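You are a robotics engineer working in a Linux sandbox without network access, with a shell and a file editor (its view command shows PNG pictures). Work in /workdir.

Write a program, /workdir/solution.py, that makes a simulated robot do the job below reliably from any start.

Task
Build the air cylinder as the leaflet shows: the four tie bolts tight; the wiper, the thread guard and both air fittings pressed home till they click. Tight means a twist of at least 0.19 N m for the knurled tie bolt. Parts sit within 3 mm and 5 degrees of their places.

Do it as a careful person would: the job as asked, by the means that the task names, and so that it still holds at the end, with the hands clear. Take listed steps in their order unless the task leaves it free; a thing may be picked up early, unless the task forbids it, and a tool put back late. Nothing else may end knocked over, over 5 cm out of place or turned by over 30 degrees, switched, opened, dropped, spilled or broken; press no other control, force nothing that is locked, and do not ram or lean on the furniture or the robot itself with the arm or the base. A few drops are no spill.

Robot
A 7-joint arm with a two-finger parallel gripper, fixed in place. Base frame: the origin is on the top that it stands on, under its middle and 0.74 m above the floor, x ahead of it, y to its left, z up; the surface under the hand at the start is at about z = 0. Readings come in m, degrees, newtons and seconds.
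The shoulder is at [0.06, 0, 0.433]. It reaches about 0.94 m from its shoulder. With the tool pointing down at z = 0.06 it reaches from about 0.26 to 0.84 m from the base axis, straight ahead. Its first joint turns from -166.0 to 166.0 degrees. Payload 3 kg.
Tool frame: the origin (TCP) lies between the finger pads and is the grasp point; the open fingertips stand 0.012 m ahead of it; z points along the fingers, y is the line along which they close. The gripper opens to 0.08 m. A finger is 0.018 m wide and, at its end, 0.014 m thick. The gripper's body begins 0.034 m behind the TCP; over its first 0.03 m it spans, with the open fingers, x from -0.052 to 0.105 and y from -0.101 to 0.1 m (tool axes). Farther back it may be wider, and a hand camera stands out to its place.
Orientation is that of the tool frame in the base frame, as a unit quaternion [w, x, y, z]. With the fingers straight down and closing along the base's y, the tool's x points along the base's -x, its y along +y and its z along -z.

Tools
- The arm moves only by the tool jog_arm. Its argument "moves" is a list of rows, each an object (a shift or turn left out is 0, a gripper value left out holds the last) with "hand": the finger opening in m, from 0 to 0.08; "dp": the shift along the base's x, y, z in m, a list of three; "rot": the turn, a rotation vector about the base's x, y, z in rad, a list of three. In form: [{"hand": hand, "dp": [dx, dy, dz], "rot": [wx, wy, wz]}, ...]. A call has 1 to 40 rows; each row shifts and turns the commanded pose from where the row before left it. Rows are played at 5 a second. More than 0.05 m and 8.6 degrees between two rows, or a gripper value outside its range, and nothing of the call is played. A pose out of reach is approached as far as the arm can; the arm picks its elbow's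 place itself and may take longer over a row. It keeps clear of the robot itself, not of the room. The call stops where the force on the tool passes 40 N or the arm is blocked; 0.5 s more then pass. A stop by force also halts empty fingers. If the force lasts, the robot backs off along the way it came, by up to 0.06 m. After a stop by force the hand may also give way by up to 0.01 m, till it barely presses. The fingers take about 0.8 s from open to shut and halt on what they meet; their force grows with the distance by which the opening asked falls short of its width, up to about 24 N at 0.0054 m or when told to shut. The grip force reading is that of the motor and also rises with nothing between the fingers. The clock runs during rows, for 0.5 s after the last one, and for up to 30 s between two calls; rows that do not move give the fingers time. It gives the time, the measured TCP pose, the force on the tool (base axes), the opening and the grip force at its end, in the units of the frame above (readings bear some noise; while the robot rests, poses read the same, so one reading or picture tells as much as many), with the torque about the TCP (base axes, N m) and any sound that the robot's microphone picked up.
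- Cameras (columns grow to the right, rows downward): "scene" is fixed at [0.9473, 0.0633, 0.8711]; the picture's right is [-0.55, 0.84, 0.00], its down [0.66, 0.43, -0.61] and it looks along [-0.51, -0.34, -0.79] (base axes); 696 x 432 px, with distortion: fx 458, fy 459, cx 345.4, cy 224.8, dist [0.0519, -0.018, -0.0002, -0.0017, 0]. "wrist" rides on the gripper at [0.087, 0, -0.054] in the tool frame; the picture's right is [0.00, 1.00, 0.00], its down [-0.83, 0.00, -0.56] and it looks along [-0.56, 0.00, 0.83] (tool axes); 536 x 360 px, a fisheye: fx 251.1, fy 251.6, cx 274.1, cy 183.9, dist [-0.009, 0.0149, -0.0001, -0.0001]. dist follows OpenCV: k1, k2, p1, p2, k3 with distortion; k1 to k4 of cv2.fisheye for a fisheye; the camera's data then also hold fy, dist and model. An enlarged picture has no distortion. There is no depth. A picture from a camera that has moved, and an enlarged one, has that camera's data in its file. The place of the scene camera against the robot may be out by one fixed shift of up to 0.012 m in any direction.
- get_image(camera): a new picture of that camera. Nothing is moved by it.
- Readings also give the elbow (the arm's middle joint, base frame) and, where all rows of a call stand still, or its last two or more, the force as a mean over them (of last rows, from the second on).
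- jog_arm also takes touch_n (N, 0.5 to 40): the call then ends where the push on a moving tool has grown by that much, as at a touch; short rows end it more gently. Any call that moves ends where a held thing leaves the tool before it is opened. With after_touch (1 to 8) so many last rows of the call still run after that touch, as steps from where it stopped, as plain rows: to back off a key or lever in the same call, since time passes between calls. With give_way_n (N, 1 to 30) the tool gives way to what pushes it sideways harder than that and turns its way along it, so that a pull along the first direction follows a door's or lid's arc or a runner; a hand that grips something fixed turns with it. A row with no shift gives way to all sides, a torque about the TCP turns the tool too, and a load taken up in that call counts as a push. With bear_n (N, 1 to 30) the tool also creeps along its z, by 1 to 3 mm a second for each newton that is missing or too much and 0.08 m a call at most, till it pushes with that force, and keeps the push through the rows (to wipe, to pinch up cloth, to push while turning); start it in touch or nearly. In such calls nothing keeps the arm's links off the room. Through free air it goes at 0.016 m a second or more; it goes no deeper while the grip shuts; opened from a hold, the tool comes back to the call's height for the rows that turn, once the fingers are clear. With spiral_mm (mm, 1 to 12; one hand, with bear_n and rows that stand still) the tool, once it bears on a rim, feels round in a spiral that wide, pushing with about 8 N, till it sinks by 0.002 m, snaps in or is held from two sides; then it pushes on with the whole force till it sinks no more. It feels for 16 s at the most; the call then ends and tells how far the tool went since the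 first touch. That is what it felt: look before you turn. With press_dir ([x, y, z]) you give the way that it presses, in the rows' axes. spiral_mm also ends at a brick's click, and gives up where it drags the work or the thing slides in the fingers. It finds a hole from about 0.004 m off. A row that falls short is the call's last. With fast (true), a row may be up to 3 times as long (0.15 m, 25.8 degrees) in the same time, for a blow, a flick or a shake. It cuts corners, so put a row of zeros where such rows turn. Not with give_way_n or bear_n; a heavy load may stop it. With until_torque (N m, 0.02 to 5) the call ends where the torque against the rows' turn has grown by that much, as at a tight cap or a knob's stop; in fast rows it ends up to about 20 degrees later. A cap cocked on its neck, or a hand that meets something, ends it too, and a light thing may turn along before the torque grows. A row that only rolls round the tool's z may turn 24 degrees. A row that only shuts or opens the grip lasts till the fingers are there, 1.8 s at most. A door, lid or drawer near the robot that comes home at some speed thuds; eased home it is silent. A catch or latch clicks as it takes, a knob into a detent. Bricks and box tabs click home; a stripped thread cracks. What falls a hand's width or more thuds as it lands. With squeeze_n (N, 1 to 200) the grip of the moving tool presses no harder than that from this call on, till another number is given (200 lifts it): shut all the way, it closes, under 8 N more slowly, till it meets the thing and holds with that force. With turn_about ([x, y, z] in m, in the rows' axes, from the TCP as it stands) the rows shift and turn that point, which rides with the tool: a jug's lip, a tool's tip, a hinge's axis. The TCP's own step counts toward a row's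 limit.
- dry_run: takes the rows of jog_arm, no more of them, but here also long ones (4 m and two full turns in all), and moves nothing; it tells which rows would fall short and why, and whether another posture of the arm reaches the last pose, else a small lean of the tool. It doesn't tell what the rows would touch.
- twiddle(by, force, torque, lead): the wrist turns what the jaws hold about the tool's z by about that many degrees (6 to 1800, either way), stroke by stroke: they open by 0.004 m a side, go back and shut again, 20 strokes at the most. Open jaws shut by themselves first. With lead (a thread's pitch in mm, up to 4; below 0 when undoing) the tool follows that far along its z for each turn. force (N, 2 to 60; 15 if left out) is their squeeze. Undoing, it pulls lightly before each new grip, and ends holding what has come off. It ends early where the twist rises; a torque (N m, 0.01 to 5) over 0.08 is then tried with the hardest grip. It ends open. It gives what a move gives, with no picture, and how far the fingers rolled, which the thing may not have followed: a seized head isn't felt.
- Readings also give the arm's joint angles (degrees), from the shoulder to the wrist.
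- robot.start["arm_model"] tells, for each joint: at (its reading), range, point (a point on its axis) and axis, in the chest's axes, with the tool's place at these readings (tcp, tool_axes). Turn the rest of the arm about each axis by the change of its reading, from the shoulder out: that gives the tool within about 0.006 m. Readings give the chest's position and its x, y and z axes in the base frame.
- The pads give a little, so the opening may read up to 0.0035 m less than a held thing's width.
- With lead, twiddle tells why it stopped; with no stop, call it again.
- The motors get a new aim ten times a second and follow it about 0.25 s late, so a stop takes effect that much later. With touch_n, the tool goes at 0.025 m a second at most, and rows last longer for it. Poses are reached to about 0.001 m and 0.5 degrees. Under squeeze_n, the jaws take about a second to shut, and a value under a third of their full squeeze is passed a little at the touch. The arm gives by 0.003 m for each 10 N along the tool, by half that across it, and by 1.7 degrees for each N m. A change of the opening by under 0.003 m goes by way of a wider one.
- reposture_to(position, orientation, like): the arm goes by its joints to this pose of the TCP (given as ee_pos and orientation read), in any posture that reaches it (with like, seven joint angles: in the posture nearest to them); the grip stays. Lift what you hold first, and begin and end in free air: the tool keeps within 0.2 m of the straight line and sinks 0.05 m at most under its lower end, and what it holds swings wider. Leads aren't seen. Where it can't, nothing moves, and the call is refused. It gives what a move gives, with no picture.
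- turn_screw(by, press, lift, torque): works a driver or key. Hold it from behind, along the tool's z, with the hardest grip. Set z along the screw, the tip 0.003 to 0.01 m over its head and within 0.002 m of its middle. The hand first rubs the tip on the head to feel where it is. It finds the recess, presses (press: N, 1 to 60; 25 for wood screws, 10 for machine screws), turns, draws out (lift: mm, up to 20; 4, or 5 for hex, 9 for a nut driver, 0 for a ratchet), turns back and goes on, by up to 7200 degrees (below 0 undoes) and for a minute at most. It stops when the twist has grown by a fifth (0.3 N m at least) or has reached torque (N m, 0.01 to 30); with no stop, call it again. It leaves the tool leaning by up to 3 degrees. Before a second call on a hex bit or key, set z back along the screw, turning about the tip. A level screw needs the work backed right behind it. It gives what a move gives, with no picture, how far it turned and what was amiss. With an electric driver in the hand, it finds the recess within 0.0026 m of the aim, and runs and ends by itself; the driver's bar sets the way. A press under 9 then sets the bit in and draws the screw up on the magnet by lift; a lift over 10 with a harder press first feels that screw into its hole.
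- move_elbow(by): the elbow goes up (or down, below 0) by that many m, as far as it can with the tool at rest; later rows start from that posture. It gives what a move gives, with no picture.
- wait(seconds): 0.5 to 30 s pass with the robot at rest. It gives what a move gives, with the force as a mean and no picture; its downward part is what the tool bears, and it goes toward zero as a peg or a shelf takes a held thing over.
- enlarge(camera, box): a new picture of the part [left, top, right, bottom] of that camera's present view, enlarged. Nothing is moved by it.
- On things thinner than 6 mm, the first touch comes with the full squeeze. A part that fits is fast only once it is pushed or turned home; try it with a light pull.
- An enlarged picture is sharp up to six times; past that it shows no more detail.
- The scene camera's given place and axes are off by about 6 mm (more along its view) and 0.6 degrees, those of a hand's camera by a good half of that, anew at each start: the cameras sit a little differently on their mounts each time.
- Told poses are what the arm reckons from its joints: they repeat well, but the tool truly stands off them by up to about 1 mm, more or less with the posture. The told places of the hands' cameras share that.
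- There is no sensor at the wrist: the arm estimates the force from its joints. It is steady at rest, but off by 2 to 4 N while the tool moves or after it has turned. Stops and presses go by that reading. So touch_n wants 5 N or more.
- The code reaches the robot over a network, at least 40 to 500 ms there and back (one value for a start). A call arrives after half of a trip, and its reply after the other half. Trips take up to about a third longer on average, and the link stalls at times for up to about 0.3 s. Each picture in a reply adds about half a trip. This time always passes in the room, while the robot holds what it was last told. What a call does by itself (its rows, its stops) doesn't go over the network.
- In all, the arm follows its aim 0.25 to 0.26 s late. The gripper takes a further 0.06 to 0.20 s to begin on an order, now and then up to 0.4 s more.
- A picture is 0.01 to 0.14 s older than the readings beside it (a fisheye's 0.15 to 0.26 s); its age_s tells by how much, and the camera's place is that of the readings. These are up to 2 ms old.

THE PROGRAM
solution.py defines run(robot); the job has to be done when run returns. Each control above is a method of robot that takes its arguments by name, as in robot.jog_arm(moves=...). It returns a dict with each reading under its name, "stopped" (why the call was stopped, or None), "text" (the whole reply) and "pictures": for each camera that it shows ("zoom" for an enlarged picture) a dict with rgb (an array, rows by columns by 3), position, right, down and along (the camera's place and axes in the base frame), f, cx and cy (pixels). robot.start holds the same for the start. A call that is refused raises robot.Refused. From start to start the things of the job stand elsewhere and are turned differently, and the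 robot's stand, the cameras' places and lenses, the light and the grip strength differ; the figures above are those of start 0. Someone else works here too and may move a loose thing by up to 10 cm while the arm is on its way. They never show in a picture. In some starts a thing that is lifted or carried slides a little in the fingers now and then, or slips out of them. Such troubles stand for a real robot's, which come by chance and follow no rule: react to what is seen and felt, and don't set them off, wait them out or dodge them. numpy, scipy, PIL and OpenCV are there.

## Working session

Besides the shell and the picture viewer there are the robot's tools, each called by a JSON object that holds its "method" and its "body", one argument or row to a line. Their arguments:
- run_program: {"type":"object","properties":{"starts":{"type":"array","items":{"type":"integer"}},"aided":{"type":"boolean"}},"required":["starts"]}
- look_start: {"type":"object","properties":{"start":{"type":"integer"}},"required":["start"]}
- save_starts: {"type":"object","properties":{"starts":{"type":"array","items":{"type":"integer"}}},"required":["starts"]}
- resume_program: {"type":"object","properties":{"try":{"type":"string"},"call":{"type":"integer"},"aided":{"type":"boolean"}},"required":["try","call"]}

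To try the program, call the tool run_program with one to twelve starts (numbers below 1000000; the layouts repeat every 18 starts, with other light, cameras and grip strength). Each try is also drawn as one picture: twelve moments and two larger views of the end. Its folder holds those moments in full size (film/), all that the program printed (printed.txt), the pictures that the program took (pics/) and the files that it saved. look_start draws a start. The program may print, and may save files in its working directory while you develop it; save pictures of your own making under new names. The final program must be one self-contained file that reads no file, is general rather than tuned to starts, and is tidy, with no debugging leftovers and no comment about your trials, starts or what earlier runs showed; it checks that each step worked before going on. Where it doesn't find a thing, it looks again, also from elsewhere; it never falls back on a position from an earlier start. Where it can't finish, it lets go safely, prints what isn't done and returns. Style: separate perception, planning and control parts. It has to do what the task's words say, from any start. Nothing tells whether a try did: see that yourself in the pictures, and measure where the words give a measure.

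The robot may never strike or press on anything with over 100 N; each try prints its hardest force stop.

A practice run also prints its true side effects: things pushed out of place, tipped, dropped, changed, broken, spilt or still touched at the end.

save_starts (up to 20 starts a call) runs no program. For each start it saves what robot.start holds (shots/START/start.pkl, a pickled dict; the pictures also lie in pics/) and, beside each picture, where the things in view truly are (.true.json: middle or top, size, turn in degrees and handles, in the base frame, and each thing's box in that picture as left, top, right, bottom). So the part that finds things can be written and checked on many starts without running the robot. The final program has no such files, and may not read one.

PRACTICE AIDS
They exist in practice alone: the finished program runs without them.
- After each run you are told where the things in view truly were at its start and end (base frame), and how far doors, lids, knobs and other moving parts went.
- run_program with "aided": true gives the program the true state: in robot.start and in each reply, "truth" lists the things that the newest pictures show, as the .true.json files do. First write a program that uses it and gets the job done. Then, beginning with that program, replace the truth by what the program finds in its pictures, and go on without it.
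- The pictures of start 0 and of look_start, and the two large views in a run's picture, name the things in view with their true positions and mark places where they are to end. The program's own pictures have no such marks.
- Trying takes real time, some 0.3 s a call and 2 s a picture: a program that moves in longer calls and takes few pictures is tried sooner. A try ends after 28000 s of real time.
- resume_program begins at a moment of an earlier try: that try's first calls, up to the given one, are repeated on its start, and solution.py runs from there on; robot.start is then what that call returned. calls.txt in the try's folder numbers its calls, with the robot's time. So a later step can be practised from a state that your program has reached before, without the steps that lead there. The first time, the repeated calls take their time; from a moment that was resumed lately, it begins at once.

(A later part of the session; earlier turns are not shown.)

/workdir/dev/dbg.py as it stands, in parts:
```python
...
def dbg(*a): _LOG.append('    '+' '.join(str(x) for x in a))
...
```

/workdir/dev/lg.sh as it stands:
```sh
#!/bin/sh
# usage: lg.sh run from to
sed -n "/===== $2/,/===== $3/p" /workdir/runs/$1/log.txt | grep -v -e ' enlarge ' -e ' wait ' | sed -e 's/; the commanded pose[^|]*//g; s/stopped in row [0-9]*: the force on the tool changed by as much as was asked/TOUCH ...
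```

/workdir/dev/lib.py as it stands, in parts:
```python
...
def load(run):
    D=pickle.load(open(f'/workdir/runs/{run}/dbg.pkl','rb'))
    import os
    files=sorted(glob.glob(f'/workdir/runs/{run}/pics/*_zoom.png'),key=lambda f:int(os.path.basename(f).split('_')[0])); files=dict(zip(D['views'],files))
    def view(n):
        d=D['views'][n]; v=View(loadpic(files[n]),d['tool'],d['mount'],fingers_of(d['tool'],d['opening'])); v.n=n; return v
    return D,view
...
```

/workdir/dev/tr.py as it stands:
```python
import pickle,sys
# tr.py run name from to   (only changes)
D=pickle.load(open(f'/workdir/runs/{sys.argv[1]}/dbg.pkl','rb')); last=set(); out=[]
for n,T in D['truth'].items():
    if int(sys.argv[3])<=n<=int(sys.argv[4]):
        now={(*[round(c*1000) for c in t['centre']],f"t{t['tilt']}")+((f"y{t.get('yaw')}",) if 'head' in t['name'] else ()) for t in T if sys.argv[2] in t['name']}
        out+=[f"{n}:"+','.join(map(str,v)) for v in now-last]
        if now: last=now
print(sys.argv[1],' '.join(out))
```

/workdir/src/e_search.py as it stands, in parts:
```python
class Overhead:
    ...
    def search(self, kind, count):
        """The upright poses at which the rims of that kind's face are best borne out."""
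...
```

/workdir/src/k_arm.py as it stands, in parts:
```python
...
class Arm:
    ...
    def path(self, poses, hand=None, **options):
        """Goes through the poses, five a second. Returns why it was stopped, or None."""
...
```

```bash
cd /workdir && python3 dev/tr.py 024_start159 "piston" 0 400; python3 dev/tr.py 024_start159 "stop" 0 400;  python3 dev/tr.py 024_start159 "sensor" 0 400; python3 dev/tr.py 024_start159 "seal" 0 400; cat dev/dbg.py
```

```text
024_start159 1:376,626,75,t0 54:375,626,75,t0 55:375,627,82,t0 56:375,627,249,t0 57:89,559,249,t0 58:90,559,89,t0 59:90,559,75,t0 111:90,559,83,t0 112:90,559,250,t0 113:331,379,250,t0 114:330,380,133,t0 117:331,380,137,t4 118:331,379,115,t4 119:333,376,111,t0 141:333,377,111,t0 142:332,378,111,t1 144:333,377,111,t0
024_start159 1:454,729,7,t0 71:454,728,15,t0 72:454,729,182,t0 73:330,381,182,t0 74:330,380,57,t0 77:330,380,52,t0 78:330,380,34,t0 79:330,380,29,t0 142:330,380,29,t1 144:330,380,29,t0
024_start159 1:148,722,5,t0 134:148,723,12,t0 135:148,722,179,t0 136:331,380,214,t0 137:331,381,204,t0 140:331,380,199,t0 141:332,380,176,t0 142:331,379,168,t2 143:331,379,146,t2 144:333,377,60,t0
024_start159 1:222,539,12,t0 91:223,539,21,t0 92:223,539,176,t0 93:329,380,177,t0 94:330,380,60,t0 97:330,380,56,t0 98:330,380,37,t0 99:330,380,29,t0

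# ---------------- development wrapper ----------------
import pickle as _pickle, traceback as _tb
_STD={'clock','ee_pos','orientation','contact_force','mean force','moment','opening','grip_force','joint angles','elbow',"joints allow a turn about the tool's z of",'chest position','chest axes'}
_LOG=[]; _VIEWS={}; _N=[0]; _FITS=[]; _MISC={}
np.set_printoptions(suppress=True,linewidth=200,precision=2)
def dbg(*a): _LOG.append('    '+' '.join(str(x) for x in a))
class _Spy:
    def __init__(s,r): s._r=r; s.start=r.start; s.Refused=r.Refused
    def __getattr__(s,name):
        f=getattr(s._r,name)
        def call(**kw):
            _N[0]+=1
            try: r=f(**kw)
            except s.Refused as e:
                _LOG.append(f'{_N[0]} {name} REFUSED {e}'); raise
            o={k:v for k,v in kw.items() if k not in('moves','position','orientation','like','camera')}
            if 'moves' in kw:
                o['n']=len(kw['moves']); o['dp']=(sum(np.array(m.get('dp',[0,0,0.])) for m in kw['moves'])*1000).round(1).tolist()
                for m in kw['moves']:
                    if 'hand' in m: o['hand']=round(m['hand']*1000,1)
            line=f'{_N[0]} {name} '+' '.join(f'{k}={v}' for k,v in o.items())
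            if 'ee_pos' in r:
                line+=f" -> t={r['clock']} p={(np.array(r['ee_pos'])*1000).round(1).tolist()} F={r['contact_force']} w={r['opening']*1000:.1f} g={r['grip_force']}"+(f" M={r['moment']}" if _MISC.get('M') else '')+(f" q={np.round(r['joint angles']).astype(int).tolist()}" if name in('reposture_to','twiddle') or any(any(m.get('rot',[0])) and norm(m['rot'])>.03 for m in kw.get('moves',())) else '')
                ex=[l for l in r['text'].splitlines() if l.split(':')[0] not in _STD and not l.startswith('truth')]
                if r.get('stopped'): line+=f" STOPPED<{r['stopped']}>"
                if ex: line+=' | '+' | '.join(ex)
            if 'truth' in r: _MISC.setdefault('truth',{})[_N[0]]=r['truth']
            _LOG.append(line); return r
        return call
_take=Camera.take
def _t(s,*a,**k):
    v=_take(s,*a,**k); v.n=_N[0]; _VIEWS[v.n]=dict(tool=v.tool,mount=s.mount,opening=a[1]); _MISC['mount']=s.mount; return v
Camera.take=_t
_refine=refine
_NAMES={id(v.shape):k for k,v in list(globals().items()) if isinstance(v,Kind)}
def refine(views,shape,pose,*a,**k):
    f=_refine(views,shape,pose,*a,**k); _FITS.append((views[0].n,_NAMES.get(id(shape)),f.pose,f.support,f.share)); return f
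_run=run
def run(robot):
    try: _run(_Spy(robot))
    except Exception: print(_tb.format_exc()[-300:]); _LOG.append(_tb.format_exc())
    finally:
        open('log.txt','w').write('\n'.join(_LOG)+'\n'); _pickle.dump(dict(views=_VIEWS,fits=_FITS,**_MISC),open('dbg.pkl','wb'))
def _snap(j):
    return dict(n=_N[0],things=[(t.pose,t.support,t.loose) for t in j.bench.things],more=[(t.astray,t.run) for t in j.bench.things],colour=j.bench.table_colour,
                camera={k:v for k,v in j.camera.__dict__.items() if k!='robot'},kin=dict(j.arm.kinematics.__dict__),
                arm={k:v for k,v in j.arm.__dict__.items() if k not in('robot','kinematics','reply')})
def _restore(robot,S):
    j=Job.__new__(Job); j.bench=Bench(); j.held=j.hold=j.grip_used=None
    for t,(p,s,l) in zip(j.bench.things,S['things']): t.pose,t.support,t.loose=p,s,l
    j.bench.table_colour=S['colour']; j.spoilt=[]; j.tightened=False; j.target=np.eye(4)
    for t,m in zip(j.bench.things,S.get('more',())): t.astray,t.run=m
    j.camera=Camera.__new__(Camera); j.camera.__dict__.update(S['camera'],robot=robot)
    j.arm=Arm.__new__(Arm); j.arm.__dict__.update(S['arm'],robot=robot,kinematics=Kinematics.__new__(Kinematics)); j.arm.kinematics.__dict__.update(S['kin'])
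    _N[0]=S['n']; return j
_do=Job.do
def _d(j,i):
    dbg('=====',STEPS[i].kind.name,i); _MISC.setdefault('snap',{})[i]=_pickle.dumps(_snap(j)); _do(j,i)
Job.do=_d
```

```bash
cd /workdir && dev/lg.sh 024_start161 "piston" "bumper" 170 | sed -n '12,75p'; python3 dev/tr.py 024_start161 "piston" 90 230; python3 dev/tr.py 024_start161 "spacer" 0 200;  python3 dev/tr.py 024_start161 "sensor" 0 200
```

```text
96 swing -> p=[430.8,-35.2,299.3] F=[2.2,1.2,-2.3] w=15.6 q=[-6,-18,0,160,0,38,-36]
97 jog n=6 dp=[0.0,0.0,-117.3] -> p=[430.7,-34.9,182.2] F=[1.4,-0.4,-2.4] w=15.6
    hold 0.73 [ 0.45  0.51 -0.23] 0.45
    mate 0.76 0.76 [ 0.14 -0.13 -0.09] -0.06
100 jog n=2 dp=[0.0,-0.4,-4.3] -> p=[430.3,-35.2,178.2] F=[1.9,-0.2,-2.3] w=15.6
101 jog touch_n=7 n=7 dp=[0.0,0.0,-22.0] -> p=[430.8,-34.8,160.5] F=[-0.1,0.1,-1.4] w=15.6 STOPPED<TOUCH| TOUCH
    down [0.12 0.57 0.52]
    down [0.12 0.57 0.52]
102 jog n=2 dp=[0.0,0.0,0.0] hand=22.6 -> p=[430.8,-34.8,160.5] F=[0.2,0.1,0.6] w=22.6
    seated 0.69 0.49 [ 0.34 -0.2   0.74] 36.74 0.0
    ===== sensor ring 3
104 jog n=4 dp=[0.0,0.0,86.6] -> p=[430.5,-35.0,246.9] F=[-0.6,0.4,0.3] w=22.6
105 jog n=2 dp=[0.0,0.0,0.0] hand=56.0 -> p=[430.6,-35.0,246.7] F=[-0.8,0.3,0.1] w=55.6
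106 swing -> p=[734.8,216.0,187.2] F=[0.1,0.4,-0.6] w=55.6 q=[16,46,2,87,-2,47,-41]
109 jog n=5 dp=[0.0,0.0,-139.3] -> p=[734.9,215.4,47.8] F=[-0.6,1.4,-0.9] w=55.6
    close look 0.71 [ 0.54 -1.09  0.8 ] 0.0 pitch -0.0
111 jog n=2 dp=[0.5,-1.1,-6.0] -> p=[735.5,214.3,42.1] F=[0.3,1.6,-0.3] w=55.6
112 jog touch_n=8 n=2 dp=[0.0,0.0,-27.2] -> p=[735.9,214.3,15.2] F=[-0.1,-0.8,-0.1] w=55.6
113 jog n=2 dp=[0.0,0.0,0.0] hand=0.0 -> p=[735.8,214.3,15.0] F=[-0.9,-1.1,0.7] w=0.0
114 jog n=2 dp=[0.0,0.0,0.0] hand=56.0 -> p=[735.8,214.3,15.0] F=[-1.2,-0.8,0.5] w=55.8
    SETBACK the fingers did not close on it
115 jog n=6 dp=[0.0,0.0,172.5] -> p=[735.6,214.2,187.3] F=[-1.3,-0.5,-0.4] w=55.8
116 swing -> p=[717.2,181.7,287.1] F=[-0.5,-0.9,-0.7] w=55.8 q=[14,32,2,95,-1,53,-44]
119 swing -> p=[641.4,216.2,187.6] F=[-0.6,-0.8,-0.5] w=55.8 q=[21,32,-1,112,1,36,-40]
122 jog n=5 dp=[0.0,0.0,-139.3] -> p=[640.3,216.5,47.9] F=[-0.4,-0.3,-0.6] w=55.8
    close look 0.70 [0.2  0.36 0.7 ] 0.0 pitch -0.0
124 jog n=2 dp=[0.2,0.4,-6.1] -> p=[641.3,216.9,41.6] F=[-0.3,-1.2,0.4] w=55.8
125 jog touch_n=8 n=2 dp=[0.0,0.0,-27.2] -> p=[640.7,217.0,15.1] F=[-0.1,0.8,-0.4] w=55.8
126 jog n=2 dp=[0.0,0.0,0.0] hand=0.0 -> p=[640.6,217.0,14.9] F=[0.0,0.7,-0.2] w=41.0
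127 jog n=2 dp=[0.0,0.0,8.0] -> p=[641.2,216.7,22.6] F=[0.4,0.3,-2.0] w=41.0
128 jog n=8 dp=[0.0,0.0,166.9] -> p=[640.6,216.4,189.4] F=[-0.1,-0.4,-1.0] w=41.0
129 swing -> p=[430.6,-35.4,223.8] F=[-0.3,-0.9,-1.2] w=41.0 q=[-2,-4,-3,161,0,23,-36]
130 jog n=2 dp=[0.0,0.0,-10.0] -> p=[430.8,-34.9,213.3] F=[0.7,-0.5,0.0] w=41.0
    hold 0.78 [-0.07  0.23 -0.04] 0.06
    mate 0.74 0.92 [ 0.33  0.34 -0.22] 0.0
133 jog n=2 dp=[0.4,0.2,-4.3] -> p=[432.0,-35.0,209.2] F=[-0.4,-0.9,0.5] w=41.0
134 jog touch_n=7 n=9 dp=[0.0,0.0,-52.2] -> p=[431.4,-35.4,157.6] F=[0.6,0.0,-1.3] w=41.0
    down [-0.14 -0.47 87.37]
    down [-0.14 -0.47 87.37]
135 jog n=2 dp=[0.0,0.0,0.0] hand=48.0 -> p=[431.5,-35.4,157.7] F=[0.8,0.0,-0.8] w=47.8
    seated 0.74 0.77 [ 0.52 -0.19  0.38] 56.68 0.0
    ===== stroke spacer 4
137 jog n=4 dp=[0.0,0.0,89.9] -> p=[431.2,-35.3,247.5] F=[-0.3,1.2,-0.8] w=47.8
138 jog n=2 dp=[0.0,0.0,0.0] hand=40.0 -> p=[431.3,-35.3,247.4] F=[-0.2,1.0,-1.0] w=39.9
139 swing -> p=[632.8,8.9,187.1] F=[0.2,0.0,-1.7] w=39.9 q=[0,27,1,122,-1,32,-39]
142 jog n=5 dp=[0.0,0.0,-134.3] -> p=[632.8,9.0,52.2] F=[0.5,0.7,-0.8] w=39.9
    close look 0.81 [-0.96 -0.07  0.87] 0.0 pitch -0.0
144 jog n=2 dp=[-1.0,-0.1,-5.9] -> p=[632.1,9.0,47.3] F=[1.1,0.8,-0.6] w=39.9
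145 jog touch_n=8 n=2 dp=[0.0,0.0,-27.2] -> p=[632.3,8.9,19.2] F=[-0.2,-1.1,-0.4] w=39.9
146 jog n=2 dp=[0.0,0.0,0.0] hand=0.0 -> p=[632.4,9.0,19.4] F=[-0.2,-0.8,-0.2] w=25.1
147 jog n=2 dp=[0.0,0.0,8.0] -> p=[631.9,9.1,27.8] F=[-0.2,0.0,-1.2] w=25.1
148 jog n=8 dp=[0.0,0.0,166.0] -> p=[631.8,8.8,193.2] F=[-1.6,0.8,-1.4] w=25.1
149 swing -> p=[431.4,-34.8,228.2] F=[0.5,-0.5,-0.3] w=25.1 q=[-5,-5,-1,161,0,24,-36]
150 jog n=2 dp=[0.0,0.0,-10.0] -> p=[431.2,-34.9,218.0] F=[-0.3,-1.0,-1.0] w=25.1
    hold 0.73 [-0.17  0.33  0.15] -0.07
    mate 0.73 0.90 [0.25 0.05 0.59] 0.0
153 jog n=2 dp=[0.2,-0.2,-3.3] -> p=[431.4,-34.6,215.0] F=[-0.8,-0.7,-0.9] w=25.1
154 jog touch_n=7 n=9 dp=[0.0,0.0,-57.0] -> p=[431.6,-34.7,173.0] F=[0.0,0.3,1.9] w=15.5 STOPPED<TOUCH| heard: thud | TOUCH
    down [-0.06  0.4  88.23]
155 jog touch_n=13 n=10 dp=[0.0,0.0,-8.0] -> p=[432.0,-34.8,172.9] F=[0.3,0.1,1.4] w=15.5 STOPPED<TOUCH| TOUCH
    down [ 0.34  0.3  88.13]
    CAUGHT
156 jog touch_n=18 n=11 dp=[0.0,0.0,45.9] -> p=[431.4,-34.7,218.4] F=[-0.7,0.0,-2.7] w=15.5
    hold 0.18 [-9.03  0.05 -5.72] -0.65
024_start161 90:356,123,75,t0 94:356,124,83,t0 95:356,123,250,t0 96:431,-35,250,t0 97:431,-35,132,t0 99:431,-35,133,t0 100:431,-35,128,t0 101:432,-35,111,t0 156:431,-35,156,t1 159:431,-35,152,t1 160:432,-35,111,t1 162:431,-35,149,t1 165:433,-35,145,t1 166:433,-35,111,t1 167:432,-35,111,t1 168:432,-35,149,t1 171:430,-36,146,t1 172:430,-36,111,t1 173:431,-36,111,t1 174:430,-36,150,t1 177:430,-35,146,t1 178:430,-35,111,t1 180:430,-34,149,t1 183:431,-37,145,t1 184:432,-37,111,t1 186:431,-37,150,t1 187:431,-37,160,t1 188:431,-35,160,t1 189:430,-35,150,t1 192:430,-35,146,t1 193:431,-35,111,t1 195:431,-35,150,t1 197:431,-35,149,t1 198:431,-35,145,t1 199:430,-35,111,t1 200:431,-35,111,t1 201:430,-35,149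,t1 204:431,-35,145,t1 205:432,-36,111,t1 207:432,-35,150,t1 210:429,-35,146,t1 211:430,-36,111,t1 212:429,-36,111,t1 213:430,-35,150,t1 216:431,-34,145,t1 217:431,-34,111,t1 219:430,-34,150,t1 222:430,-37,145,t1 223:430,-37,111,t1 224:431,-37,111,t1 225:431,-37,150,t1 226:430,-36,160,t1 227:470,347,126,t1 228:470,348,75,t2 229:470,347,128,t1 230:430,-36,163,t1
024_start161 1:633,9,9,t0 147:632,9,17,t0 148:632,9,183,t0 149:432,-35,218,t0 150:432,-35,208,t0 153:432,-35,205,t0 154:431,-35,74,t0 155:432,-35,74,t0 156:431,-35,119,t1 159:431,-35,115,t1 160:431,-35,74,t1 161:432,-35,74,t1 162:431,-36,112,t1 165:432,-36,108,t1 166:432,-36,74,t1 168:431,-36,112,t1 171:429,-36,109,t1 172:430,-36,74,t1 174:429,-36,113,t1 177:429,-35,109,t1 178:429,-35,74,t1 180:429,-35,112,t1 183:430,-37,108,t1 184:431,-37,74,t1 186:430,-37,113,t1 187:430,-37,123,t1 188:430,-35,123,t1 189:429,-35,113,t1 192:429,-35,109,t1 193:430,-35,74,t1 194:431,-35,74,t1 195:430,-35,113,t1 198:430,-35,108,t1 199:429,-35,74,t1 200:430,-35,74,t1
024_start161 1:736,215,5,t0 111:671,216,5,t0 112:642,217,5,t0 126:641,218,5,t0 127:642,217,12,t0 128:641,217,179,t0 129:431,-35,214,t0 130:431,-35,203,t0 133:432,-35,199,t0 134:432,-35,147,t0 135:432,-35,60,t0 154:431,-35,60,t0 155:432,-35,60,t0 156:431,-35,106,t1 159:431,-35,102,t1 160:431,-35,61,t1 161:432,-35,61,t1 162:431,-36,99,t1 163:431,-36,98,t1 165:432,-36,95,t1 166:432,-36,61,t1 168:432,-36,99,t1 170:431,-36,99,t1 171:429,-37,96,t1 172:430,-37,61,t1 174:429,-37,99,t1 177:429,-35,95,t1 178:429,-35,61,t1 180:429,-35,98,t1 183:430,-38,94,t1 184:431,-38,61,t1 185:431,-37,61,t1 186:430,-37,100,t1 187:430,-37,109,t1 188:430,-35,109,t1 189:429,-35,100,t1 192:429,-35,96,t1 193:430,-35,61,t1 194:431,-35,61,t1 195:430,-35,99,t1 198:430,-35,95,t1 199:429,-36,61,t1 200:430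,-36,61,t1
```

```bash
cd /workdir && cat src/e_search.py; sed -n '/^def refine/,/^class Camera/p' src/d_view.py
```

```text
class Overhead:
    """A view redrawn as if its camera looked straight down, as maps of its edges by direction."""

    DIRECTIONS = 12
    BORDER = 200

    def __init__(self, view, ignored=()):
        centre = view.on_level(view.size / 2, 0.0)
        self.eye, self.cell = view.eye, max(view.pixel_size(centre), 0.8 * MM)
        corners = np.array([view.on_level(view.size * corner, 0.0) for corner in np.ndindex(2, 2)])
        corners = np.clip(corners, centre - 350 * self.cell, centre + 350 * self.cell)
        x, y = np.meshgrid(*(np.arange(corners[:, i].min(), corners[:, i].max(), self.cell) for i in (0, 1)))
        self.grid = np.dstack([x, y, 0 * x])
        pixels = view.project(self.grid)
        slopes, covered = slopes_of(view.sample(view.rgb, pixels)), np.uint8(view.covers(pixels))
        for shape, pose in ignored:
            outline = cv2.convexHull(np.int32(self.cells_of(apply(pose, shape.cloud))))
            cv2.polylines(cv2.fillConvexPoly(covered, outline, 0), [outline], True, 0, 5)
        self.maps = []
        for angle in np.arange(self.DIRECTIONS) * np.pi / self.DIRECTIONS:
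            weight = edge_weight(contrast_across(*slopes, float(np.cos(angle)), float(np.sin(angle))) / 2)
            self.maps.append(np.pad(np.uint16(255 * cv2.GaussianBlur(weight, (0, 0), 0.7) * covered), self.BORDER))

    def cells_of(self, points):
        """The columns and rows at which points appear."""
        rays = points - self.eye
        return ((self.eye + rays * self.eye[2] / np.maximum(-rays[:, 2:], 0.01) - self.grid[0, 0]) / self.cell)[:, :2]

    def match(self, patterns, count):
        """Slides patterns of edges over the maps. Each has a yaw, the rows and columns where it holds, and its
        points' offsets and tangents. Returns the points on the table and the yaws of the best matches."""
        best, best_yaw = np.zeros(self.grid.shape[:2], np.uint16), np.zeros(self.grid.shape[:2])
        for yaw, tile, offsets, tangents in patterns:
            score = np.zeros_like(best[tile])
            corners = np.clip(np.round(offsets).astype(int), -self.BORDER, self.BORDER) + self.BORDER
            directions = np.round((np.arctan2(tangents[:, 1], tangents[:, 0]) / np.pi + 0.5) * self.DIRECTIONS).astype(int)
            for (x, y), direction in zip(corners + (tile[1].start, tile[0].start), directions % self.DIRECTIONS):
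                score += self.maps[direction][y:y + score.shape[0], x:x + score.shape[1]]
            best_yaw[tile][score > best[tile]] = yaw
            best[tile] = np.maximum(best[tile], score)
        for _ in range(count):
            row, col = np.unravel_index(np.argmax(best), best.shape)
            yield self.grid[row, col], best_yaw[row, col]
            cv2.circle(best, (int(col), int(row)), 10, 0, -1)

    def search(self, kind, count):
        """The upright poses at which the rims of that kind's face are best borne out."""
        rims, whole = kind.shape.rims(kind.face[1] * MM), (slice(0, None), slice(0, None))
        nearer = 1 - (kind.level + kind.face[1] * MM) / self.eye[2]
        patterns = ((yaw, whole, rims[:, :3] @ turn("z", yaw)[:2].T * MM / nearer / self.cell, rims[:, 3:] @ turn("z", yaw).T)
                    for yaw in np.arange(0, max(kind.symmetry, 1), min(4.0, 0.2 / kind.shape.radius)))
        return [at_height(frame(turn("z", yaw), self.eye + (point - self.eye) * nearer), kind.level)
                for point, yaw in self.match(patterns, count)]

    def search_resting(self, kind, rest, count):
        """The poses, like rest but for place and heading, at which that kind's edges are best borne out."""
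        shape, height = kind.shape, apply(rest, kind.shape.middle)[2]
        turns = int(np.ceil(shape.reach / 0.003)) + 2 if kind.symmetry or 20 < tilt(rest) < 160 else 0
        sectors = np.linspace(0, 360, 8 * turns, endpoint=False).reshape(8, -1) if turns else np.zeros((1, 1))

        def pose_at(point, yaw):
            return frame(turn("z", yaw), (point + (self.eye - point) * height / self.eye[2]) * (1, 1, 0)) @ rest

        def patterns():
            rows, cols = (np.array_split(np.arange(size), size // 130 + 1) for size in self.grid.shape[:2])
            for row, col, yaws in itertools.product(rows, cols, sectors):
                tile, centre = (slice(row[0], row[-1] + 1), slice(col[0], col[-1] + 1)), (int(row.mean()), int(col.mean()))
                eye = apply(inverse(pose_at(self.grid[centre], yaws.mean())), self.eye)
                points, tangents, outline = shape.visible_edges(eye, shape.reach / 10)
                ranks = np.cumsum(1 + 2 * outline)
                chosen = np.searchsorted(ranks, np.linspace(1, ranks[-1], 71))
                for yaw in yaws:
                    pose = pose_at(self.grid[centre], yaw)
                    a, b = (self.cells_of(apply(pose, (points + step * tangents)[chosen])) for step in (0, 1e-4))
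                    yield yaw, tile, a - centre[::-1], b - a

        return [pose_at(point, yaw) for point, yaw in self.match(patterns(), count)]


def tool_of(reply):
    return frame(Rotation.from_quat(np.roll(reply["orientation"], -1)).as_matrix(), reply["ee_pos"])


def camera_of(picture):
    axes = np.array([picture["right"], picture["down"], picture["along"]]).T
    return frame(Rotation.from_matrix(axes).as_matrix(), picture["position"])


def fingers_of(tool, opening):
    return [(FINGER, tool @ frame(turn("z", side)) @ frame(None, (0, opening / 2, 0))) for side in (0, 180)]


class Camera:
    """The wrist camera and its place on the tool."""

    def __init__(self, robot):
        picture = robot.start["pictures"]["wrist"]
        self.robot, self.focal = robot, picture["f"]
        self.centre, self.size = np.array([picture["cx"], picture["cy"]]), np.array(picture["rgb"].shape[1::-1])
        self.told_mount = inverse(tool_of(robot.start)) @ camera_of(picture)
        self.mount = self.told_mount

    def take(self, tool, opening, point, radius):
        """An enlarged view of all that lies within radius of point."""
        x, y, z = local = apply(inverse(tool @ self.mount), point)
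        middle = self.centre + self.focal * np.arctan2(np.hypot(x, y), z) * unit((x, y))
        half = int(np.clip(self.focal * np.arctan(radius / norm(local)), 40, self.size.min() / 2 - 1))
        left, top = np.clip(np.round(middle) - half, 0, self.size - 2 * half - 1).astype(int).tolist()
        picture = self.robot.enlarge(camera="wrist", box=[left, top, left + 2 * half, top + 2 * half])["pictures"]["zoom"]
        tool = frame(camera_of(picture)[:3, :3] @ self.told_mount[:3, :3].T, tool[:3, 3])
        return View(picture, tool, self.mount, fingers_of(tool, opening))

    def calibrate(self, sightings):
        """Corrects the mount from (view, pose of the base) pairs. Returns the base's true pose
        and how far the sightings then disagree."""
        top = (0, 0, BASE.shape.height)

        def base_of(x):
            return frame(turn("z", x[8]), (x[6], x[7], 0.0))

        def misses(x):
            rows = []
            for view, pose in sightings:
                seen, base = view.tool @ nudged(self.told_mount, x[:6]) @ inverse(view.pose) @ pose, base_of(x)
                rows += [(apply(seen, top) - apply(base, top)) / MM,
                         np.degrees(to_rotvec(seen[:3, :3] @ base[:3, :3].T)) * (1.5, 1.5, 3)]
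            return np.concatenate([*rows, x[:3] / MM / 30, np.degrees(x[3:6]) / 5])

        first = sightings[0][1]
        result = optimize.least_squares(misses, [*np.zeros(6), *first[:2, 3], heading(first)], loss="soft_l1", f_scale=0.5)
        self.mount = nudged(self.told_mount, result.x[:6])
        return base_of(result.x), float(np.std(result.fun)) * MM


def refine(views, shape, pose, freedom, blockers=(), pivot=(0, 0, 0), windows=(3, 2, 1.5, 1, 1), prior=None):
    """Draws the shape's edges onto those of the views. freedom is a 6 x n matrix whose columns
    are the shifts and turns (about pivot) by which the pose may plausibly differ from prior."""
    traces = [Trace(view, shape, pose, blockers, 100) for view in views]
    traces = [trace for trace in traces if len(trace.points) >= 8]
    if not traces:
        return Fit(pose)
    prior = pose if prior is None else prior
    change = np.r_[apply(pose, pivot) - apply(prior, pivot), to_rotvec(pose[:3, :3] @ prior[:3, :3].T)]
    amounts = np.linalg.lstsq(freedom, change, rcond=None)[0]
    for window in np.repeat(windows, 2):
        matrix, vector = np.eye(len(amounts)), -amounts
        for trace in traces:
            points, slope, offset, quality = trace.match(pose, window)
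            jacobian = np.c_[slope, np.cross(points - apply(pose, pivot), slope)] @ freedom
            weighted = jacobian.T * (quality * trace.weights * 0.5)
            matrix, vector = matrix + weighted @ jacobian, vector + weighted @ offset
        step = np.linalg.solve(matrix, vector)
        amounts, pose = amounts + step, nudged(pose, freedom @ step, pivot)
    borne = sum(trace.match(pose, 1.3)[3] @ trace.weights for trace in traces)
    total = sum(trace.weights.sum() for trace in traces)
    return Fit(pose, borne / total, max(trace.share for trace in traces), borne - 0.35 * total)


def freedom_of(shift=(0, 0, 0), angle=(0, 0, 0), axes=np.eye(3)):
    """The freedom to shift (m) along and to turn (degrees) about the given axes."""
    spread = np.r_[shift, np.radians(angle)]
    return (np.kron(np.eye(2), axes) * spread)[:, spread > 0]


def slide(view, shape, pose, reach, axes=np.eye(3)[:2], blockers=()):
    """The shift of the pose, by up to reach along one or two axes, that fits the view best."""
    trace = Trace(view, shape, pose, blockers, 40)
    if len(trace.points) < 8:
        return Fit(pose)
    count = int(min(np.ceil(reach / (1.5 * view.pixel_size(apply(pose, shape.middle)))), 900 ** (1 / len(axes))))
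    steps = np.linspace(-reach, reach, 2 * count + 1)
    shifts = np.array(list(itertools.product(steps, repeat=len(axes)))) @ axes
    scores = trace.scores(pose, shifts)
    return Fit(shifted(pose, shifts[np.argmax(scores)]), float(scores.max()), trace.share)
```

```bash
cd /workdir && dev/lg.sh 024_start160 "barrel seal" "piston" 220 | sed -n '4,16p'; python3 dev/tr.py 024_start160 "barrel seal" 60 230; grep -n "seal" runs/024_start160/*.txt | grep -v log.txt | head -8; dev/lg.sh 024_start166 "bumper" "barrel" 200 | head -40
```

```text
66 swing -> p=[109.9,451.2,186.8] F=[1.6,1.8,-1.3] w=70.3 q=[81,13,2,146,-1,21,-16]
69 jog n=5 dp=[0.0,0.0,-129.6] -> p=[109.5,451.2,57.7] F=[-0.3,-1.7,-0.7] w=70.3
    close look 0.82 [ 0.21 -1.29  1.12] 0.0 pitch -0.0
71 jog n=2 dp=[0.2,-1.3,-5.7] -> p=[109.1,450.1,52.6] F=[0.2,1.6,0.4] w=70.3
72 jog touch_n=8 n=2 dp=[0.0,0.0,-27.2] -> p=[109.2,450.2,25.4] F=[-0.9,-1.1,-0.5] w=70.3
73 jog n=2 dp=[0.0,0.0,0.0] hand=0.0 -> p=[109.2,450.2,25.5] F=[0.0,-1.2,-0.6] w=54.6
74 jog n=2 dp=[0.0,0.0,8.0] -> p=[109.3,450.3,33.2] F=[0.4,-2.2,-1.2] w=54.6
75 jog n=8 dp=[0.0,0.0,156.9] -> p=[109.1,449.7,189.7] F=[0.4,-2.9,-1.9] w=54.6
76 swing -> p=[280.3,329.6,190.1] F=[-2.6,-1.7,-2.1] w=0.0 q=[54,6,2,157,0,17,10] STOPPED<the held thing left the tool| heard: thud | stopped: the held thing left the tool
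    SETBACK it slipped out of the fingers
    seated 0.29 0.68 [ 0.06 -0.36 -2.21] 25.09 0.0
79 swing -> p=[296.2,340.2,187.1] F=[-2.1,-4.3,0.8] w=0.0 q=[56,8,-1,154,0,18,26]
    seated 0.31 0.72 [-0.16 -0.31 -1.81] 25.49 0.0
024_start160 60:109,451,12,t0 73:109,450,12,t0 74:109,450,20,t0 75:109,450,177,t0 76:-217,864,-64,t90 77:-575,1230,-651,t90 78:-632,1290,-687,t90 79:-975,1644,-712,t90 80:-1108,1782,-712,t90 81:-1119,1794,-712,t90 82:-1132,1807,-712,t90
runs/024_start160/printed.txt:1:barrel seal: it slipped out of the fingers
runs/024_start160/printed.txt:2:barrel seal: it was not found
runs/024_start160/printed.txt:3:barrel seal: it was not found
runs/024_start160/printed.txt:4:barrel seal: it was not found
runs/024_start160/printed.txt:5:barrel seal: it was not found
runs/024_start160/printed.txt:6:barrel seal: it was not found
runs/024_start160/printed.txt:7:barrel seal: it was not found
runs/024_start160/printed.txt:8:barrel seal: it was not found
    ===== bumper ring 5
144 jog n=4 dp=[0.0,0.0,89.3] -> p=[329.7,380.6,247.7] F=[1.0,0.8,-1.6] w=32.1
145 jog n=2 dp=[0.0,0.0,0.0] hand=46.0 -> p=[329.7,380.7,247.7] F=[1.0,0.7,-2.0] w=45.9
146 swing -> p=[535.8,624.3,189.2] F=[1.6,5.1,-5.9] w=45.9 q=[56,57,0,68,-21,49,79]
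149 jog n=5 dp=[0.0,0.0,-141.0] -> p=[535.3,624.6,49.0] F=[0.7,5.3,-5.3] w=45.9
    close look 0.01 [-4.95  0.63 -0.04] 0.0 pitch 18.0
    SETBACK it is not where it was seen
151 jog n=5 dp=[0.0,0.0,141.0] -> p=[535.5,624.3,189.4] F=[2.0,5.2,-5.9] w=45.9
152 swing -> p=[516.4,640.2,284.8] F=[1.9,6.2,-5.7] w=45.9 q=[54,56,1,53,-1,71,85]
    SETBACK it is out of the hand's reach
155 swing -> p=[447.4,681.8,266.0] F=[2.1,5.5,-5.0] w=45.9 q=[63,51,0,68,-16,56,71]
    SETBACK it is out of the hand's reach
158 swing -> p=[447.4,681.8,266.0] F=[1.5,4.6,-5.0] w=45.9 q=[63,51,0,68,-16,56,71]
    SETBACK it is out of the hand's reach
161 swing -> p=[447.4,681.8,266.0] F=[1.4,4.8,-4.9] w=45.9 q=[63,51,0,68,-16,56,71]
    SETBACK it is out of the hand's reach
164 swing -> p=[447.4,681.8,266.0] F=[1.4,5.0,-5.0] w=45.9 q=[63,51,0,68,-16,56,71]
    SETBACK it is out of the hand's reach
167 swing -> p=[447.4,681.8,266.0] F=[1.3,5.1,-4.8] w=45.9 q=[63,51,0,68,-16,56,71]
    SETBACK it is out of the hand's reach
170 swing -> p=[447.4,681.8,266.0] F=[1.5,4.8,-4.8] w=45.9 q=[63,51,0,68,-16,56,71]
    SETBACK it is out of the hand's reach
173 swing -> p=[447.4,681.8,266.0] F=[1.8,4.3,-4.6] w=45.9 q=[63,51,0,68,-16,56,71]
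    SETBACK it is out of the hand's reach
176 swing -> p=[447.4,681.8,266.0] F=[1.7,4.1,-4.9] w=45.9 q=[63,51,0,68,-16,56,71]
    SETBACK it is out of the hand's reach
179 swing -> p=[447.4,681.8,266.0] F=[2.0,3.9,-5.2] w=45.9 q=[63,51,0,68,-16,56,71]
    SETBACK it is out of the hand's reach
182 swing -> p=[447.4,681.8,266.0] F=[2.3,3.9,-4.4] w=45.9 q=[63,51,0,68,-16,56,71]
    SETBACK it is out of the hand's reach
```

```bash
cd /workdir && cat src/h_plan.py src/g_kin.py
```

```text
@dataclass
class Stance:
    pose: np.ndarray
    joints: np.ndarray
    strain: float = 0.0  # how awkward and cramped it is


CONTORTED = 200  # the strain of a posture with the elbow far aside or the forearm rolled over


def box_gap(points, boxes):
    """The least distance of points from boxes (n, 3, 2), by the axis along which it is widest."""
    gaps = np.maximum(boxes[:, None, :, 0] - points, points - boxes[:, None, :, 1])
    return float(gaps.max(-1).min(initial=1.0))


def box_corners(boxes):
    return np.array([corner for sides in boxes for corner in itertools.product(*sides)])


class Space:
    """The room that obstacles leave to the arm, for one opening of the hand and one load."""

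    BODY = np.array([[(-22, 21), (-101, 101), (-46, -33)], [(-23, 26), (-102, 104), (-78, -46)],
                     [(-23, 35), (-102, 104), (-125, -78)], [(-52, -22), (-17, 17), (-82, -43)],
                     [(76, 98), (-14, 14), (-66, -45)], [(76, 110), (-14, 14), (-82, -55)],
                     [(26, 85), (-10, 10), (-98, -66)], [(-44, 46), (-44, 44), (-210, -100)],
                     [(-35, 35), (-90, 0), (-155, -112)]]) * MM
    BODY_CORNERS = box_corners(BODY)
    BODY_MARGIN = 0.003
    FREE_AIR = 0.02
    EASY_REACH = 0.5

    def __init__(self, kinematics, obstacles, opening, load=None, fold=180):
        """load is a shape and its pose in the tool's frame; postures with the elbow bent beyond fold come last."""
        self.kinematics, self.obstacles, self.load, self.fold = kinematics, obstacles, load, fold
        self.points = np.vstack([apply(pose, shape.cloud) for shape, pose in obstacles])
        self.tree = spatial.cKDTree(self.points, balanced_tree=False)
        self.fingers = np.array([[(-wide, wide), sorted((side * opening / 2 / MM, side * (opening / 2 / MM + thick))), span]
                                 for wide, thick, span in ((9, 15, (-6, 12)), (10, 21, (-17, -6)), (11, 26, (-34, -17)))
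                                 for side in (-1, 1)]) * MM
        if load:
            self.load_box = np.c_[load[0].low, load[0].high][None] * MM

    def stance(self, pose):
        """The least strained stance at pose in which the arm's links are clear, or None."""
        postures, best = self.kinematics.postures(pose), Stance(pose, None, 2.2 * CONTORTED)
        swivel, roll = np.abs(postures[:, [2, 4]].T)
        strains = swivel * (1 + swivel / 90) + roll / 3 + np.maximum(15 - self.kinematics.slack(postures), 0) ** 2
        strains += CONTORTED * ((swivel > 45) | (roll > np.clip(40 + 2 * postures[:, 5], 40, 135)))
        strains = np.maximum(strains, (2 * CONTORTED + strains / 20) * (postures[:, 3] + swivel / 12 > self.fold))
        while strains.min(initial=best.strain) < best.strain:
            joints = postures[np.argmin(strains)]
            gap = self.arm_gap(joints) / MM
            strain = strains.min() + 3 * max(20 - gap, 0)
            if gap > 4 and strain < best.strain:
                best = Stance(pose, joints, strain)
            strains[np.abs(postures - joints).max(1) < 12] = np.inf
        return None if best.joints is None else best

    def beside(self, stance, shift):
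        """The stance that a straight shift leads to, or None if it is out of reach or the links are not clear."""
        pose = shifted(stance.pose, shift)
        joints = self.kinematics.track(pose, stance.joints)
        if joints is None or self.arm_gap(joints) < min(self.arm_gap(stance.joints) - 4 * MM, 0):
            return None
        return Stance(pose, joints, stance.strain)

    def lowest(self, pose):
        corners = [self.BODY_CORNERS, box_corners(self.fingers[:2])]
        if self.load:
            corners.append(apply(self.load[1], box_corners(self.load_box)))
        return float(apply(pose, np.vstack(corners))[:, 2].min())

    def hand_gap(self, pose):
        """The clearance of the hand; its body has to keep farther off than its fingers."""
        local = apply(inverse(pose), self.points)
        local = local[np.all(np.abs(local - (0.02, 0, -0.1)) < 0.18, axis=1)]
        gap = min(box_gap(local, self.BODY), apply(pose, self.BODY_CORNERS)[:, 2].min()) - self.BODY_MARGIN
        return min(gap, box_gap(local, self.fingers))

    def arm_gap(self, joints):
        tool, points, axes = self.kinematics.forward(joints)
        elbow, wrist = points[3], points[4]
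        bulge = wrist + 0.075 * axes[5]
        links = ((elbow, wrist), (wrist, apply(tool, (0, 0, -0.207))), (wrist - 0.03 * axes[5], bulge),
                 (bulge, bulge + 0.2 * unit(elbow - wrist)), (elbow - 0.06 * axes[3], elbow + 0.06 * axes[3]),
                 (points[2], points[2] - 0.06 * axes[2]))
        spine = np.linspace(*np.swapaxes(links, 0, 1), 16)
        return min(wrist[2], bulge[2], self.tree.query(spine, distance_upper_bound=0.1)[0].min()) - 0.062

    def load_gap(self, pose):
        return box_gap(apply(inverse(pose @ self.load[1]), self.points), self.load_box) if self.load else 1.0

    def gap(self, stance):
        return min(self.hand_gap(stance.pose), self.arm_gap(stance.joints), self.load_gap(stance.pose))

    def line_is_clear(self, a, b):
        """Whether a straight shift keeps its distance, or at least the distance that it starts with."""
        shift = b.pose[:3, 3] - a.pose[:3, 3]
        poses = [shifted(a.pose, share * shift) for share in np.linspace(0, 1, int(norm(shift) / 0.012) + 2)]
        for gap in (self.hand_gap, self.load_gap):
            least = min(gap(a.pose) - MM, 0.008)
            if any(gap(pose) < least for pose in poses[1:]):
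                return False
        return True

    def swing_is_clear(self, a, b, floor, air):
        for joints in np.linspace(a, b, int(np.abs(b - a).max() / 4) + 3):
            pose = self.kinematics.forward(joints)[0]
            if self.lowest(pose) < floor - 0.015 or self.gap(Stance(pose, joints)) < air:
                return False
        return True

    def way_up(self, start, floor, air=FREE_AIR):
        """Stances, joined by straight lines, from start to where hand and load are above floor
        and have that much air round them."""
        rise = max(floor - self.lowest(start.pose), air + 0.004 - self.gap(start))
        if rise < 2 * MM:
            return [start]
        point = start.pose[:3, 3]
        bearing = self.kinematics.bearing(point) + (0 if self.kinematics.distance(point) < self.EASY_REACH else 180)
        backward = tool_yaw(start.pose) + (180 if tool_pitch(start.pose) > 0 else 0)
        ways = [turn("z", way)[:, 0] for way in (*(bearing + swerve for swerve in (0, 35, -35, 70, -70)), backward)]
        options = [(0.0, rise + more, [(0.5, 0.5)]) for more in (0, 0.03, 0.06, 0.09)]
        options += [(length * way, rise, [(0.5, 0.5), (0.5, 0.08), (1, 0.3), (0, 0.4), (0, 0.8)])
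                    for length in (0.02, 0.04, 0.07, 0.1, 0.14, 0.18, 0.23) for way in ways]
        for aside, lift, bends in options:
            top = self.beside(start, aside + lift * UP)
            for across, up in bends if top and self.gap(top) > air + 2 * MM else ():
                via = self.beside(start, across * aside + up * lift * UP)
                if via and self.line_is_clear(start, via) and self.line_is_clear(via, top):
                    return [start, top] if across == up else [start, via, top]
        return None

    def route(self, start, goals, floor, air):
        """For the first goal that has them: the way up from start, the joint angles by way of which
        the arm swings over, and the way down to that goal."""
        way_out = cache(lambda height: self.way_up(start, height, air))
        for goal in goals:
            way_in = cache(lambda height: self.way_up(goal, height, air))
            for detour, height in itertools.product(((), (0,), (1,), (0, 1)), np.arange(floor, 0.3, 0.04)):
                up = way_out(height) or way_out(floor)
                down = up and way_in(floor) and (way_in(height) or way_in(floor))
                if not down:
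                    break
                ends = up[-1].joints, down[-1].joints
                vias = [self.kinematics.upright(ends[end]) for end in detour]
                if all(self.swing_is_clear(a, b, floor, air) for a, b in itertools.pairwise([ends[0], *vias, ends[1]])):
                    return up, vias, down[::-1]
        return None

    def viewpoints(self, mount, point, distance, floor, joints, yaws=range(0, 360, 30), blockers=()):
        """Stances from which the camera sees point from that distance; first the handiest with no blocker in the way.
        They look down at a slant, since flat faces glare when they are seen square on."""
        options = []
        for yaw, pitch in itertools.product(yaws, (0, 15, 30)):
            sight = tool_pose((0, 0, 0), yaw, pitch + 20)[:3, 2]
            pose = tool_pose(point - distance * sight, yaw, pitch) @ frame(None, -mount[:3, 3])
            stance = self.kinematics.distance(pose[:3, 3]) > 0.3 and self.stance(raised(pose, max(floor - self.lowest(pose), 0)))
            if stance and stance.strain < CONTORTED:
                eye = apply(stance.pose, mount[:3, 3])
                hidden = any(shape.hides(apply(inverse(at), eye), apply(inverse(at), [point]))[0] for shape, at in blockers)
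                options.append(((hidden, effort(joints, stance.joints) + 4 * pitch), eye, stance))
        for _, eye, stance in sorted(options, key=lambda option: option[0]):
            if self.gap(stance) > self.FREE_AIR and not STAND.shape.hides(eye, np.array([point]))[0]:
                yield stance


def effort(a, b):
    return float(np.abs(a - b) @ (0.5, 0.5, 0.3, 0.3, 0.2, 0.2, 0.25))


# ======================================================================================
# Planning
# ======================================================================================

TOOL_DOWN = np.diag([-1.0, 1.0, -1.0])


def tool_pose(point, yaw, pitch=0.0):
    """The tool at point. Its camera looks toward yaw, and the fingers lean that way by pitch."""
    return frame(turn("z", yaw) @ turn("y", -pitch) @ TOOL_DOWN, point)


def tool_yaw(pose):
    return float(np.degrees(np.arctan2(-pose[0, 1], pose[1, 1])))


def tool_pitch(pose):
    return float(np.degrees(np.arctan2(-pose[2, 0], -pose[2, 2])))


def turns(axis, angles):
    return Rotation.from_rotvec(np.outer(angles, axis))


def turn_toward(axis, u, w, product=0.0):
    """The turn (rad) about axis that brings u nearest to w; by how much more or less it has to be
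    turned to have that scalar product with w; and whether it can have it. For rows of vectors."""
    across = u - np.outer(u @ axis, axis)
    a, b = (across * w).sum(-1), (np.cross(axis, u) * w).sum(-1)
    cosine = (product - ((u - across) * w).sum(-1)) / np.hypot(a, b)
    return np.arctan2(b, a), np.arccos(np.clip(cosine, -1, 1)), np.abs(cosine) <= 1


class Kinematics:
    """The arm as robot.start describes it."""

    def __init__(self, start):
        model, chest = start["arm_model"], np.array(start["chest position"])
        self.zero, self.limits = np.array(model["at"]), np.array(model["range"])
        self.points, self.axes = np.array(model["point"]) + chest, unit(model["axis"])
        self.tool = frame(tool_of(start)[:3, :3], model["tcp"] + chest)
        self.shoulder = self.points[0]

    def bearing(self, point):
        return float(np.degrees(np.arctan2(point[1] - self.shoulder[1], point[0] - self.shoulder[0])))

    def distance(self, point):
        return norm((np.asarray(point) - self.shoulder)[:2])

    def forward(self, joints):
        """The tool's pose, and a point and the direction of each joint's axis."""
        rotation, shift, points, axes = np.eye(3), np.zeros(3), [], []
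        for point, axis, angle in zip(self.points, self.axes, np.radians(joints - self.zero)):
            points.append(rotation @ point + shift)
            axes.append(rotation @ axis)
            rotation = rotation @ from_rotvec(axis * angle)
            shift = points[-1] - rotation @ point
        return frame(rotation, shift) @ self.tool, np.array(points), np.array(axes)

    def slack(self, joints):
        """How far the joints are from the nearest of their stops."""
        return np.minimum(joints - self.limits[:, 0], self.limits[:, 1] - joints).min(-1)

    def postures(self, pose):
        """All joint angles for the pose. The last joint's angle is tried in steps; the distance of
        the wrist from the shoulder then gives the elbow's, and the others follow."""
        axes, (shoulder, elbow, wrist, flange) = self.axes, self.points[[0, 3, 4, 6]]
        spins, sides = (grid.ravel() for grid in np.meshgrid(np.radians(np.arange(*self.limits[6]) - self.zero[6]), (1, -1)))
        motion = pose @ inverse(self.tool)
        from_hand = turns(axes[6], spins).apply(apply(inverse(motion), shoulder) - flange) + flange - wrist
        lower, upper = wrist - elbow, shoulder - elbow
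        product = (lower @ lower + upper @ upper - (from_hand ** 2).sum(1)) / 2
        folded, opened, spans = turn_toward(axes[3], lower[None], upper, product)
        from_forearm = turns(axes[3], opened - folded).apply(upper) - lower
        straight, bent, bends = turn_toward(axes[5], from_hand, axes[4], from_forearm @ axes[4])
        nods = straight + sides * bent
        rolls = turn_toward(axes[4], turns(axes[5], nods).apply(from_hand), from_forearm)[0]
        outer = np.c_[folded - opened, rolls, nods, spins]
        upper_arm = Rotation.from_matrix(motion[:3, :3])
        for axis, angles in zip(axes[:2:-1], outer.T[::-1]):
            upper_arm = upper_arm * turns(axis, -angles)
        x, y, z = (upper_arm * Rotation.from_euler("ZYZ", self.zero[:3], degrees=True)).as_matrix().T
        inner = np.degrees(np.c_[np.arctan2(z[1], z[0]), np.arccos(np.clip(z[2], -1, 1)), np.arctan2(y[2], -x[2])])
        outer = np.degrees(outer) + self.zero[3:]
        joints = np.vstack([np.c_[angles, outer][spans & bends] for angles in (inner, inner * (1, -1, 1) + (180, 0, 180))])
        joints = self.limits.mean(1) + wrap(joints - self.limits.mean(1))
        return joints[self.slack(joints) > 1.5]

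    def track(self, pose, joints):
        """The joint angles that the arm comes to when it is jogged to the pose, or None if it falls short."""
        for _ in range(16):
            tool, points, axes = self.forward(joints)
            miss = np.r_[pose[:3, 3] - tool[:3, 3], 0.3 * cv2.Rodrigues(pose[:3, :3] @ tool[:3, :3].T)[0][:, 0]]
            if norm(miss) < 2e-4:
                return joints if self.slack(joints) > 0.3 else None
            jacobian = np.c_[np.cross(axes, tool[:3, 3] - points), 0.3 * axes]
            change = np.degrees(jacobian @ np.linalg.solve(jacobian.T @ jacobian + 2e-5 * np.eye(6), miss))
            joints = joints + change * min(1.0, 10.0 / np.abs(change).max())
        return None

    def upright(self, joints):
        """The arm drawn up with the tool hanging down, facing the same way as at these joint angles."""
        return np.array([np.clip(self.bearing(self.forward(joints)[1][4]), -100, 100), -10, 0, 135, 0, 55, joints[6]])
```

```bash
cd /workdir && cat > dev/slips.py <<'E'
import sys,re,pickle,glob,os,numpy as np
KEY={0:'end stop',1:'barrel seal',2:'piston',3:'sensor',4:'spacer',5:'bumper',6:'cylinder barrel',7:'head',12:'bush',13:'wiper',14:'guard',15:'yellow air',16:'green air'}
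nr=0
for d in sorted(glob.glob('/workdir/runs/0*')):
    r=os.path.basename(d)
    if not any(r.startswith(a) for a in sys.argv[1:]) or not os.path.exists(d+'/log.txt'): continue
    D=pickle.load(open(d+'/dbg.pkl','rb')); T=D.get('truth',{}); nr+=1
    built='is built' in open(d+'/printed.txt').read()
    step=-1;n=0;last=None;prev=None
    for l in open(d+'/log.txt'):
        if '=====' in l and 'proper' not in l: step=int(l.split()[-1])
        elif l[:1].isdigit():
            n=int(l.split()[0])
            if 'p=[' in l: prev,last=last,l
        elif 'SETBACK' in l and ('slipped' in l or 'left the' in l):
            z=lambda s:float(re.search(r' p=\[(.*?)\]',s)[1].split(',')[2])
            k=KEY.get(step,'bolt'); pos=None
            p=[float(x) for x in re.search(r' p=\[(.*?)\]',last)[1].split(',')]
            for m in range(n,n+8):
                for t in T.get(m,[]):
                    if k in t['name'] and 'rest' not in t['name'] and k!='bolt': pos=t
            print(r[:3],r[9:],k[:10],'swing' if 'repost' in last else 'jog',f'{z(prev):.0f}->{z(last):.0f}', '' if pos is None else f"d={np.hypot(pos['centre'][0]*1000-p[0],pos['centre'][1]*1000-p[1]):.0f} z={pos['centre'][2]*1000:.0f} t{pos['tilt']}",'' if built else 'FAIL')
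print(nr)
E
ls runs | cut -c1-3 | uniq -c | tr '\n' ' '; python3 dev/slips.py 01 02
```

```text
      1 002       1 003       1 004       1 005       3 006       4 007       4 008       2 009       1 010      12 011       7 012       1 013       1 014       1 015       3 016      12 017      12 019      12 020      12 022      12 023      12 024 Traceback (most recent call last):
  File "/workdir/dev/slips.py", line 11, in <module>
    if '=====' in l and 'proper' not in l: step=int(l.split()[-1])
                                                ~~~^^^^^^^^^^^^^^^
ValueError: invalid literal for int() with base 10: '_do(j,i)'
```

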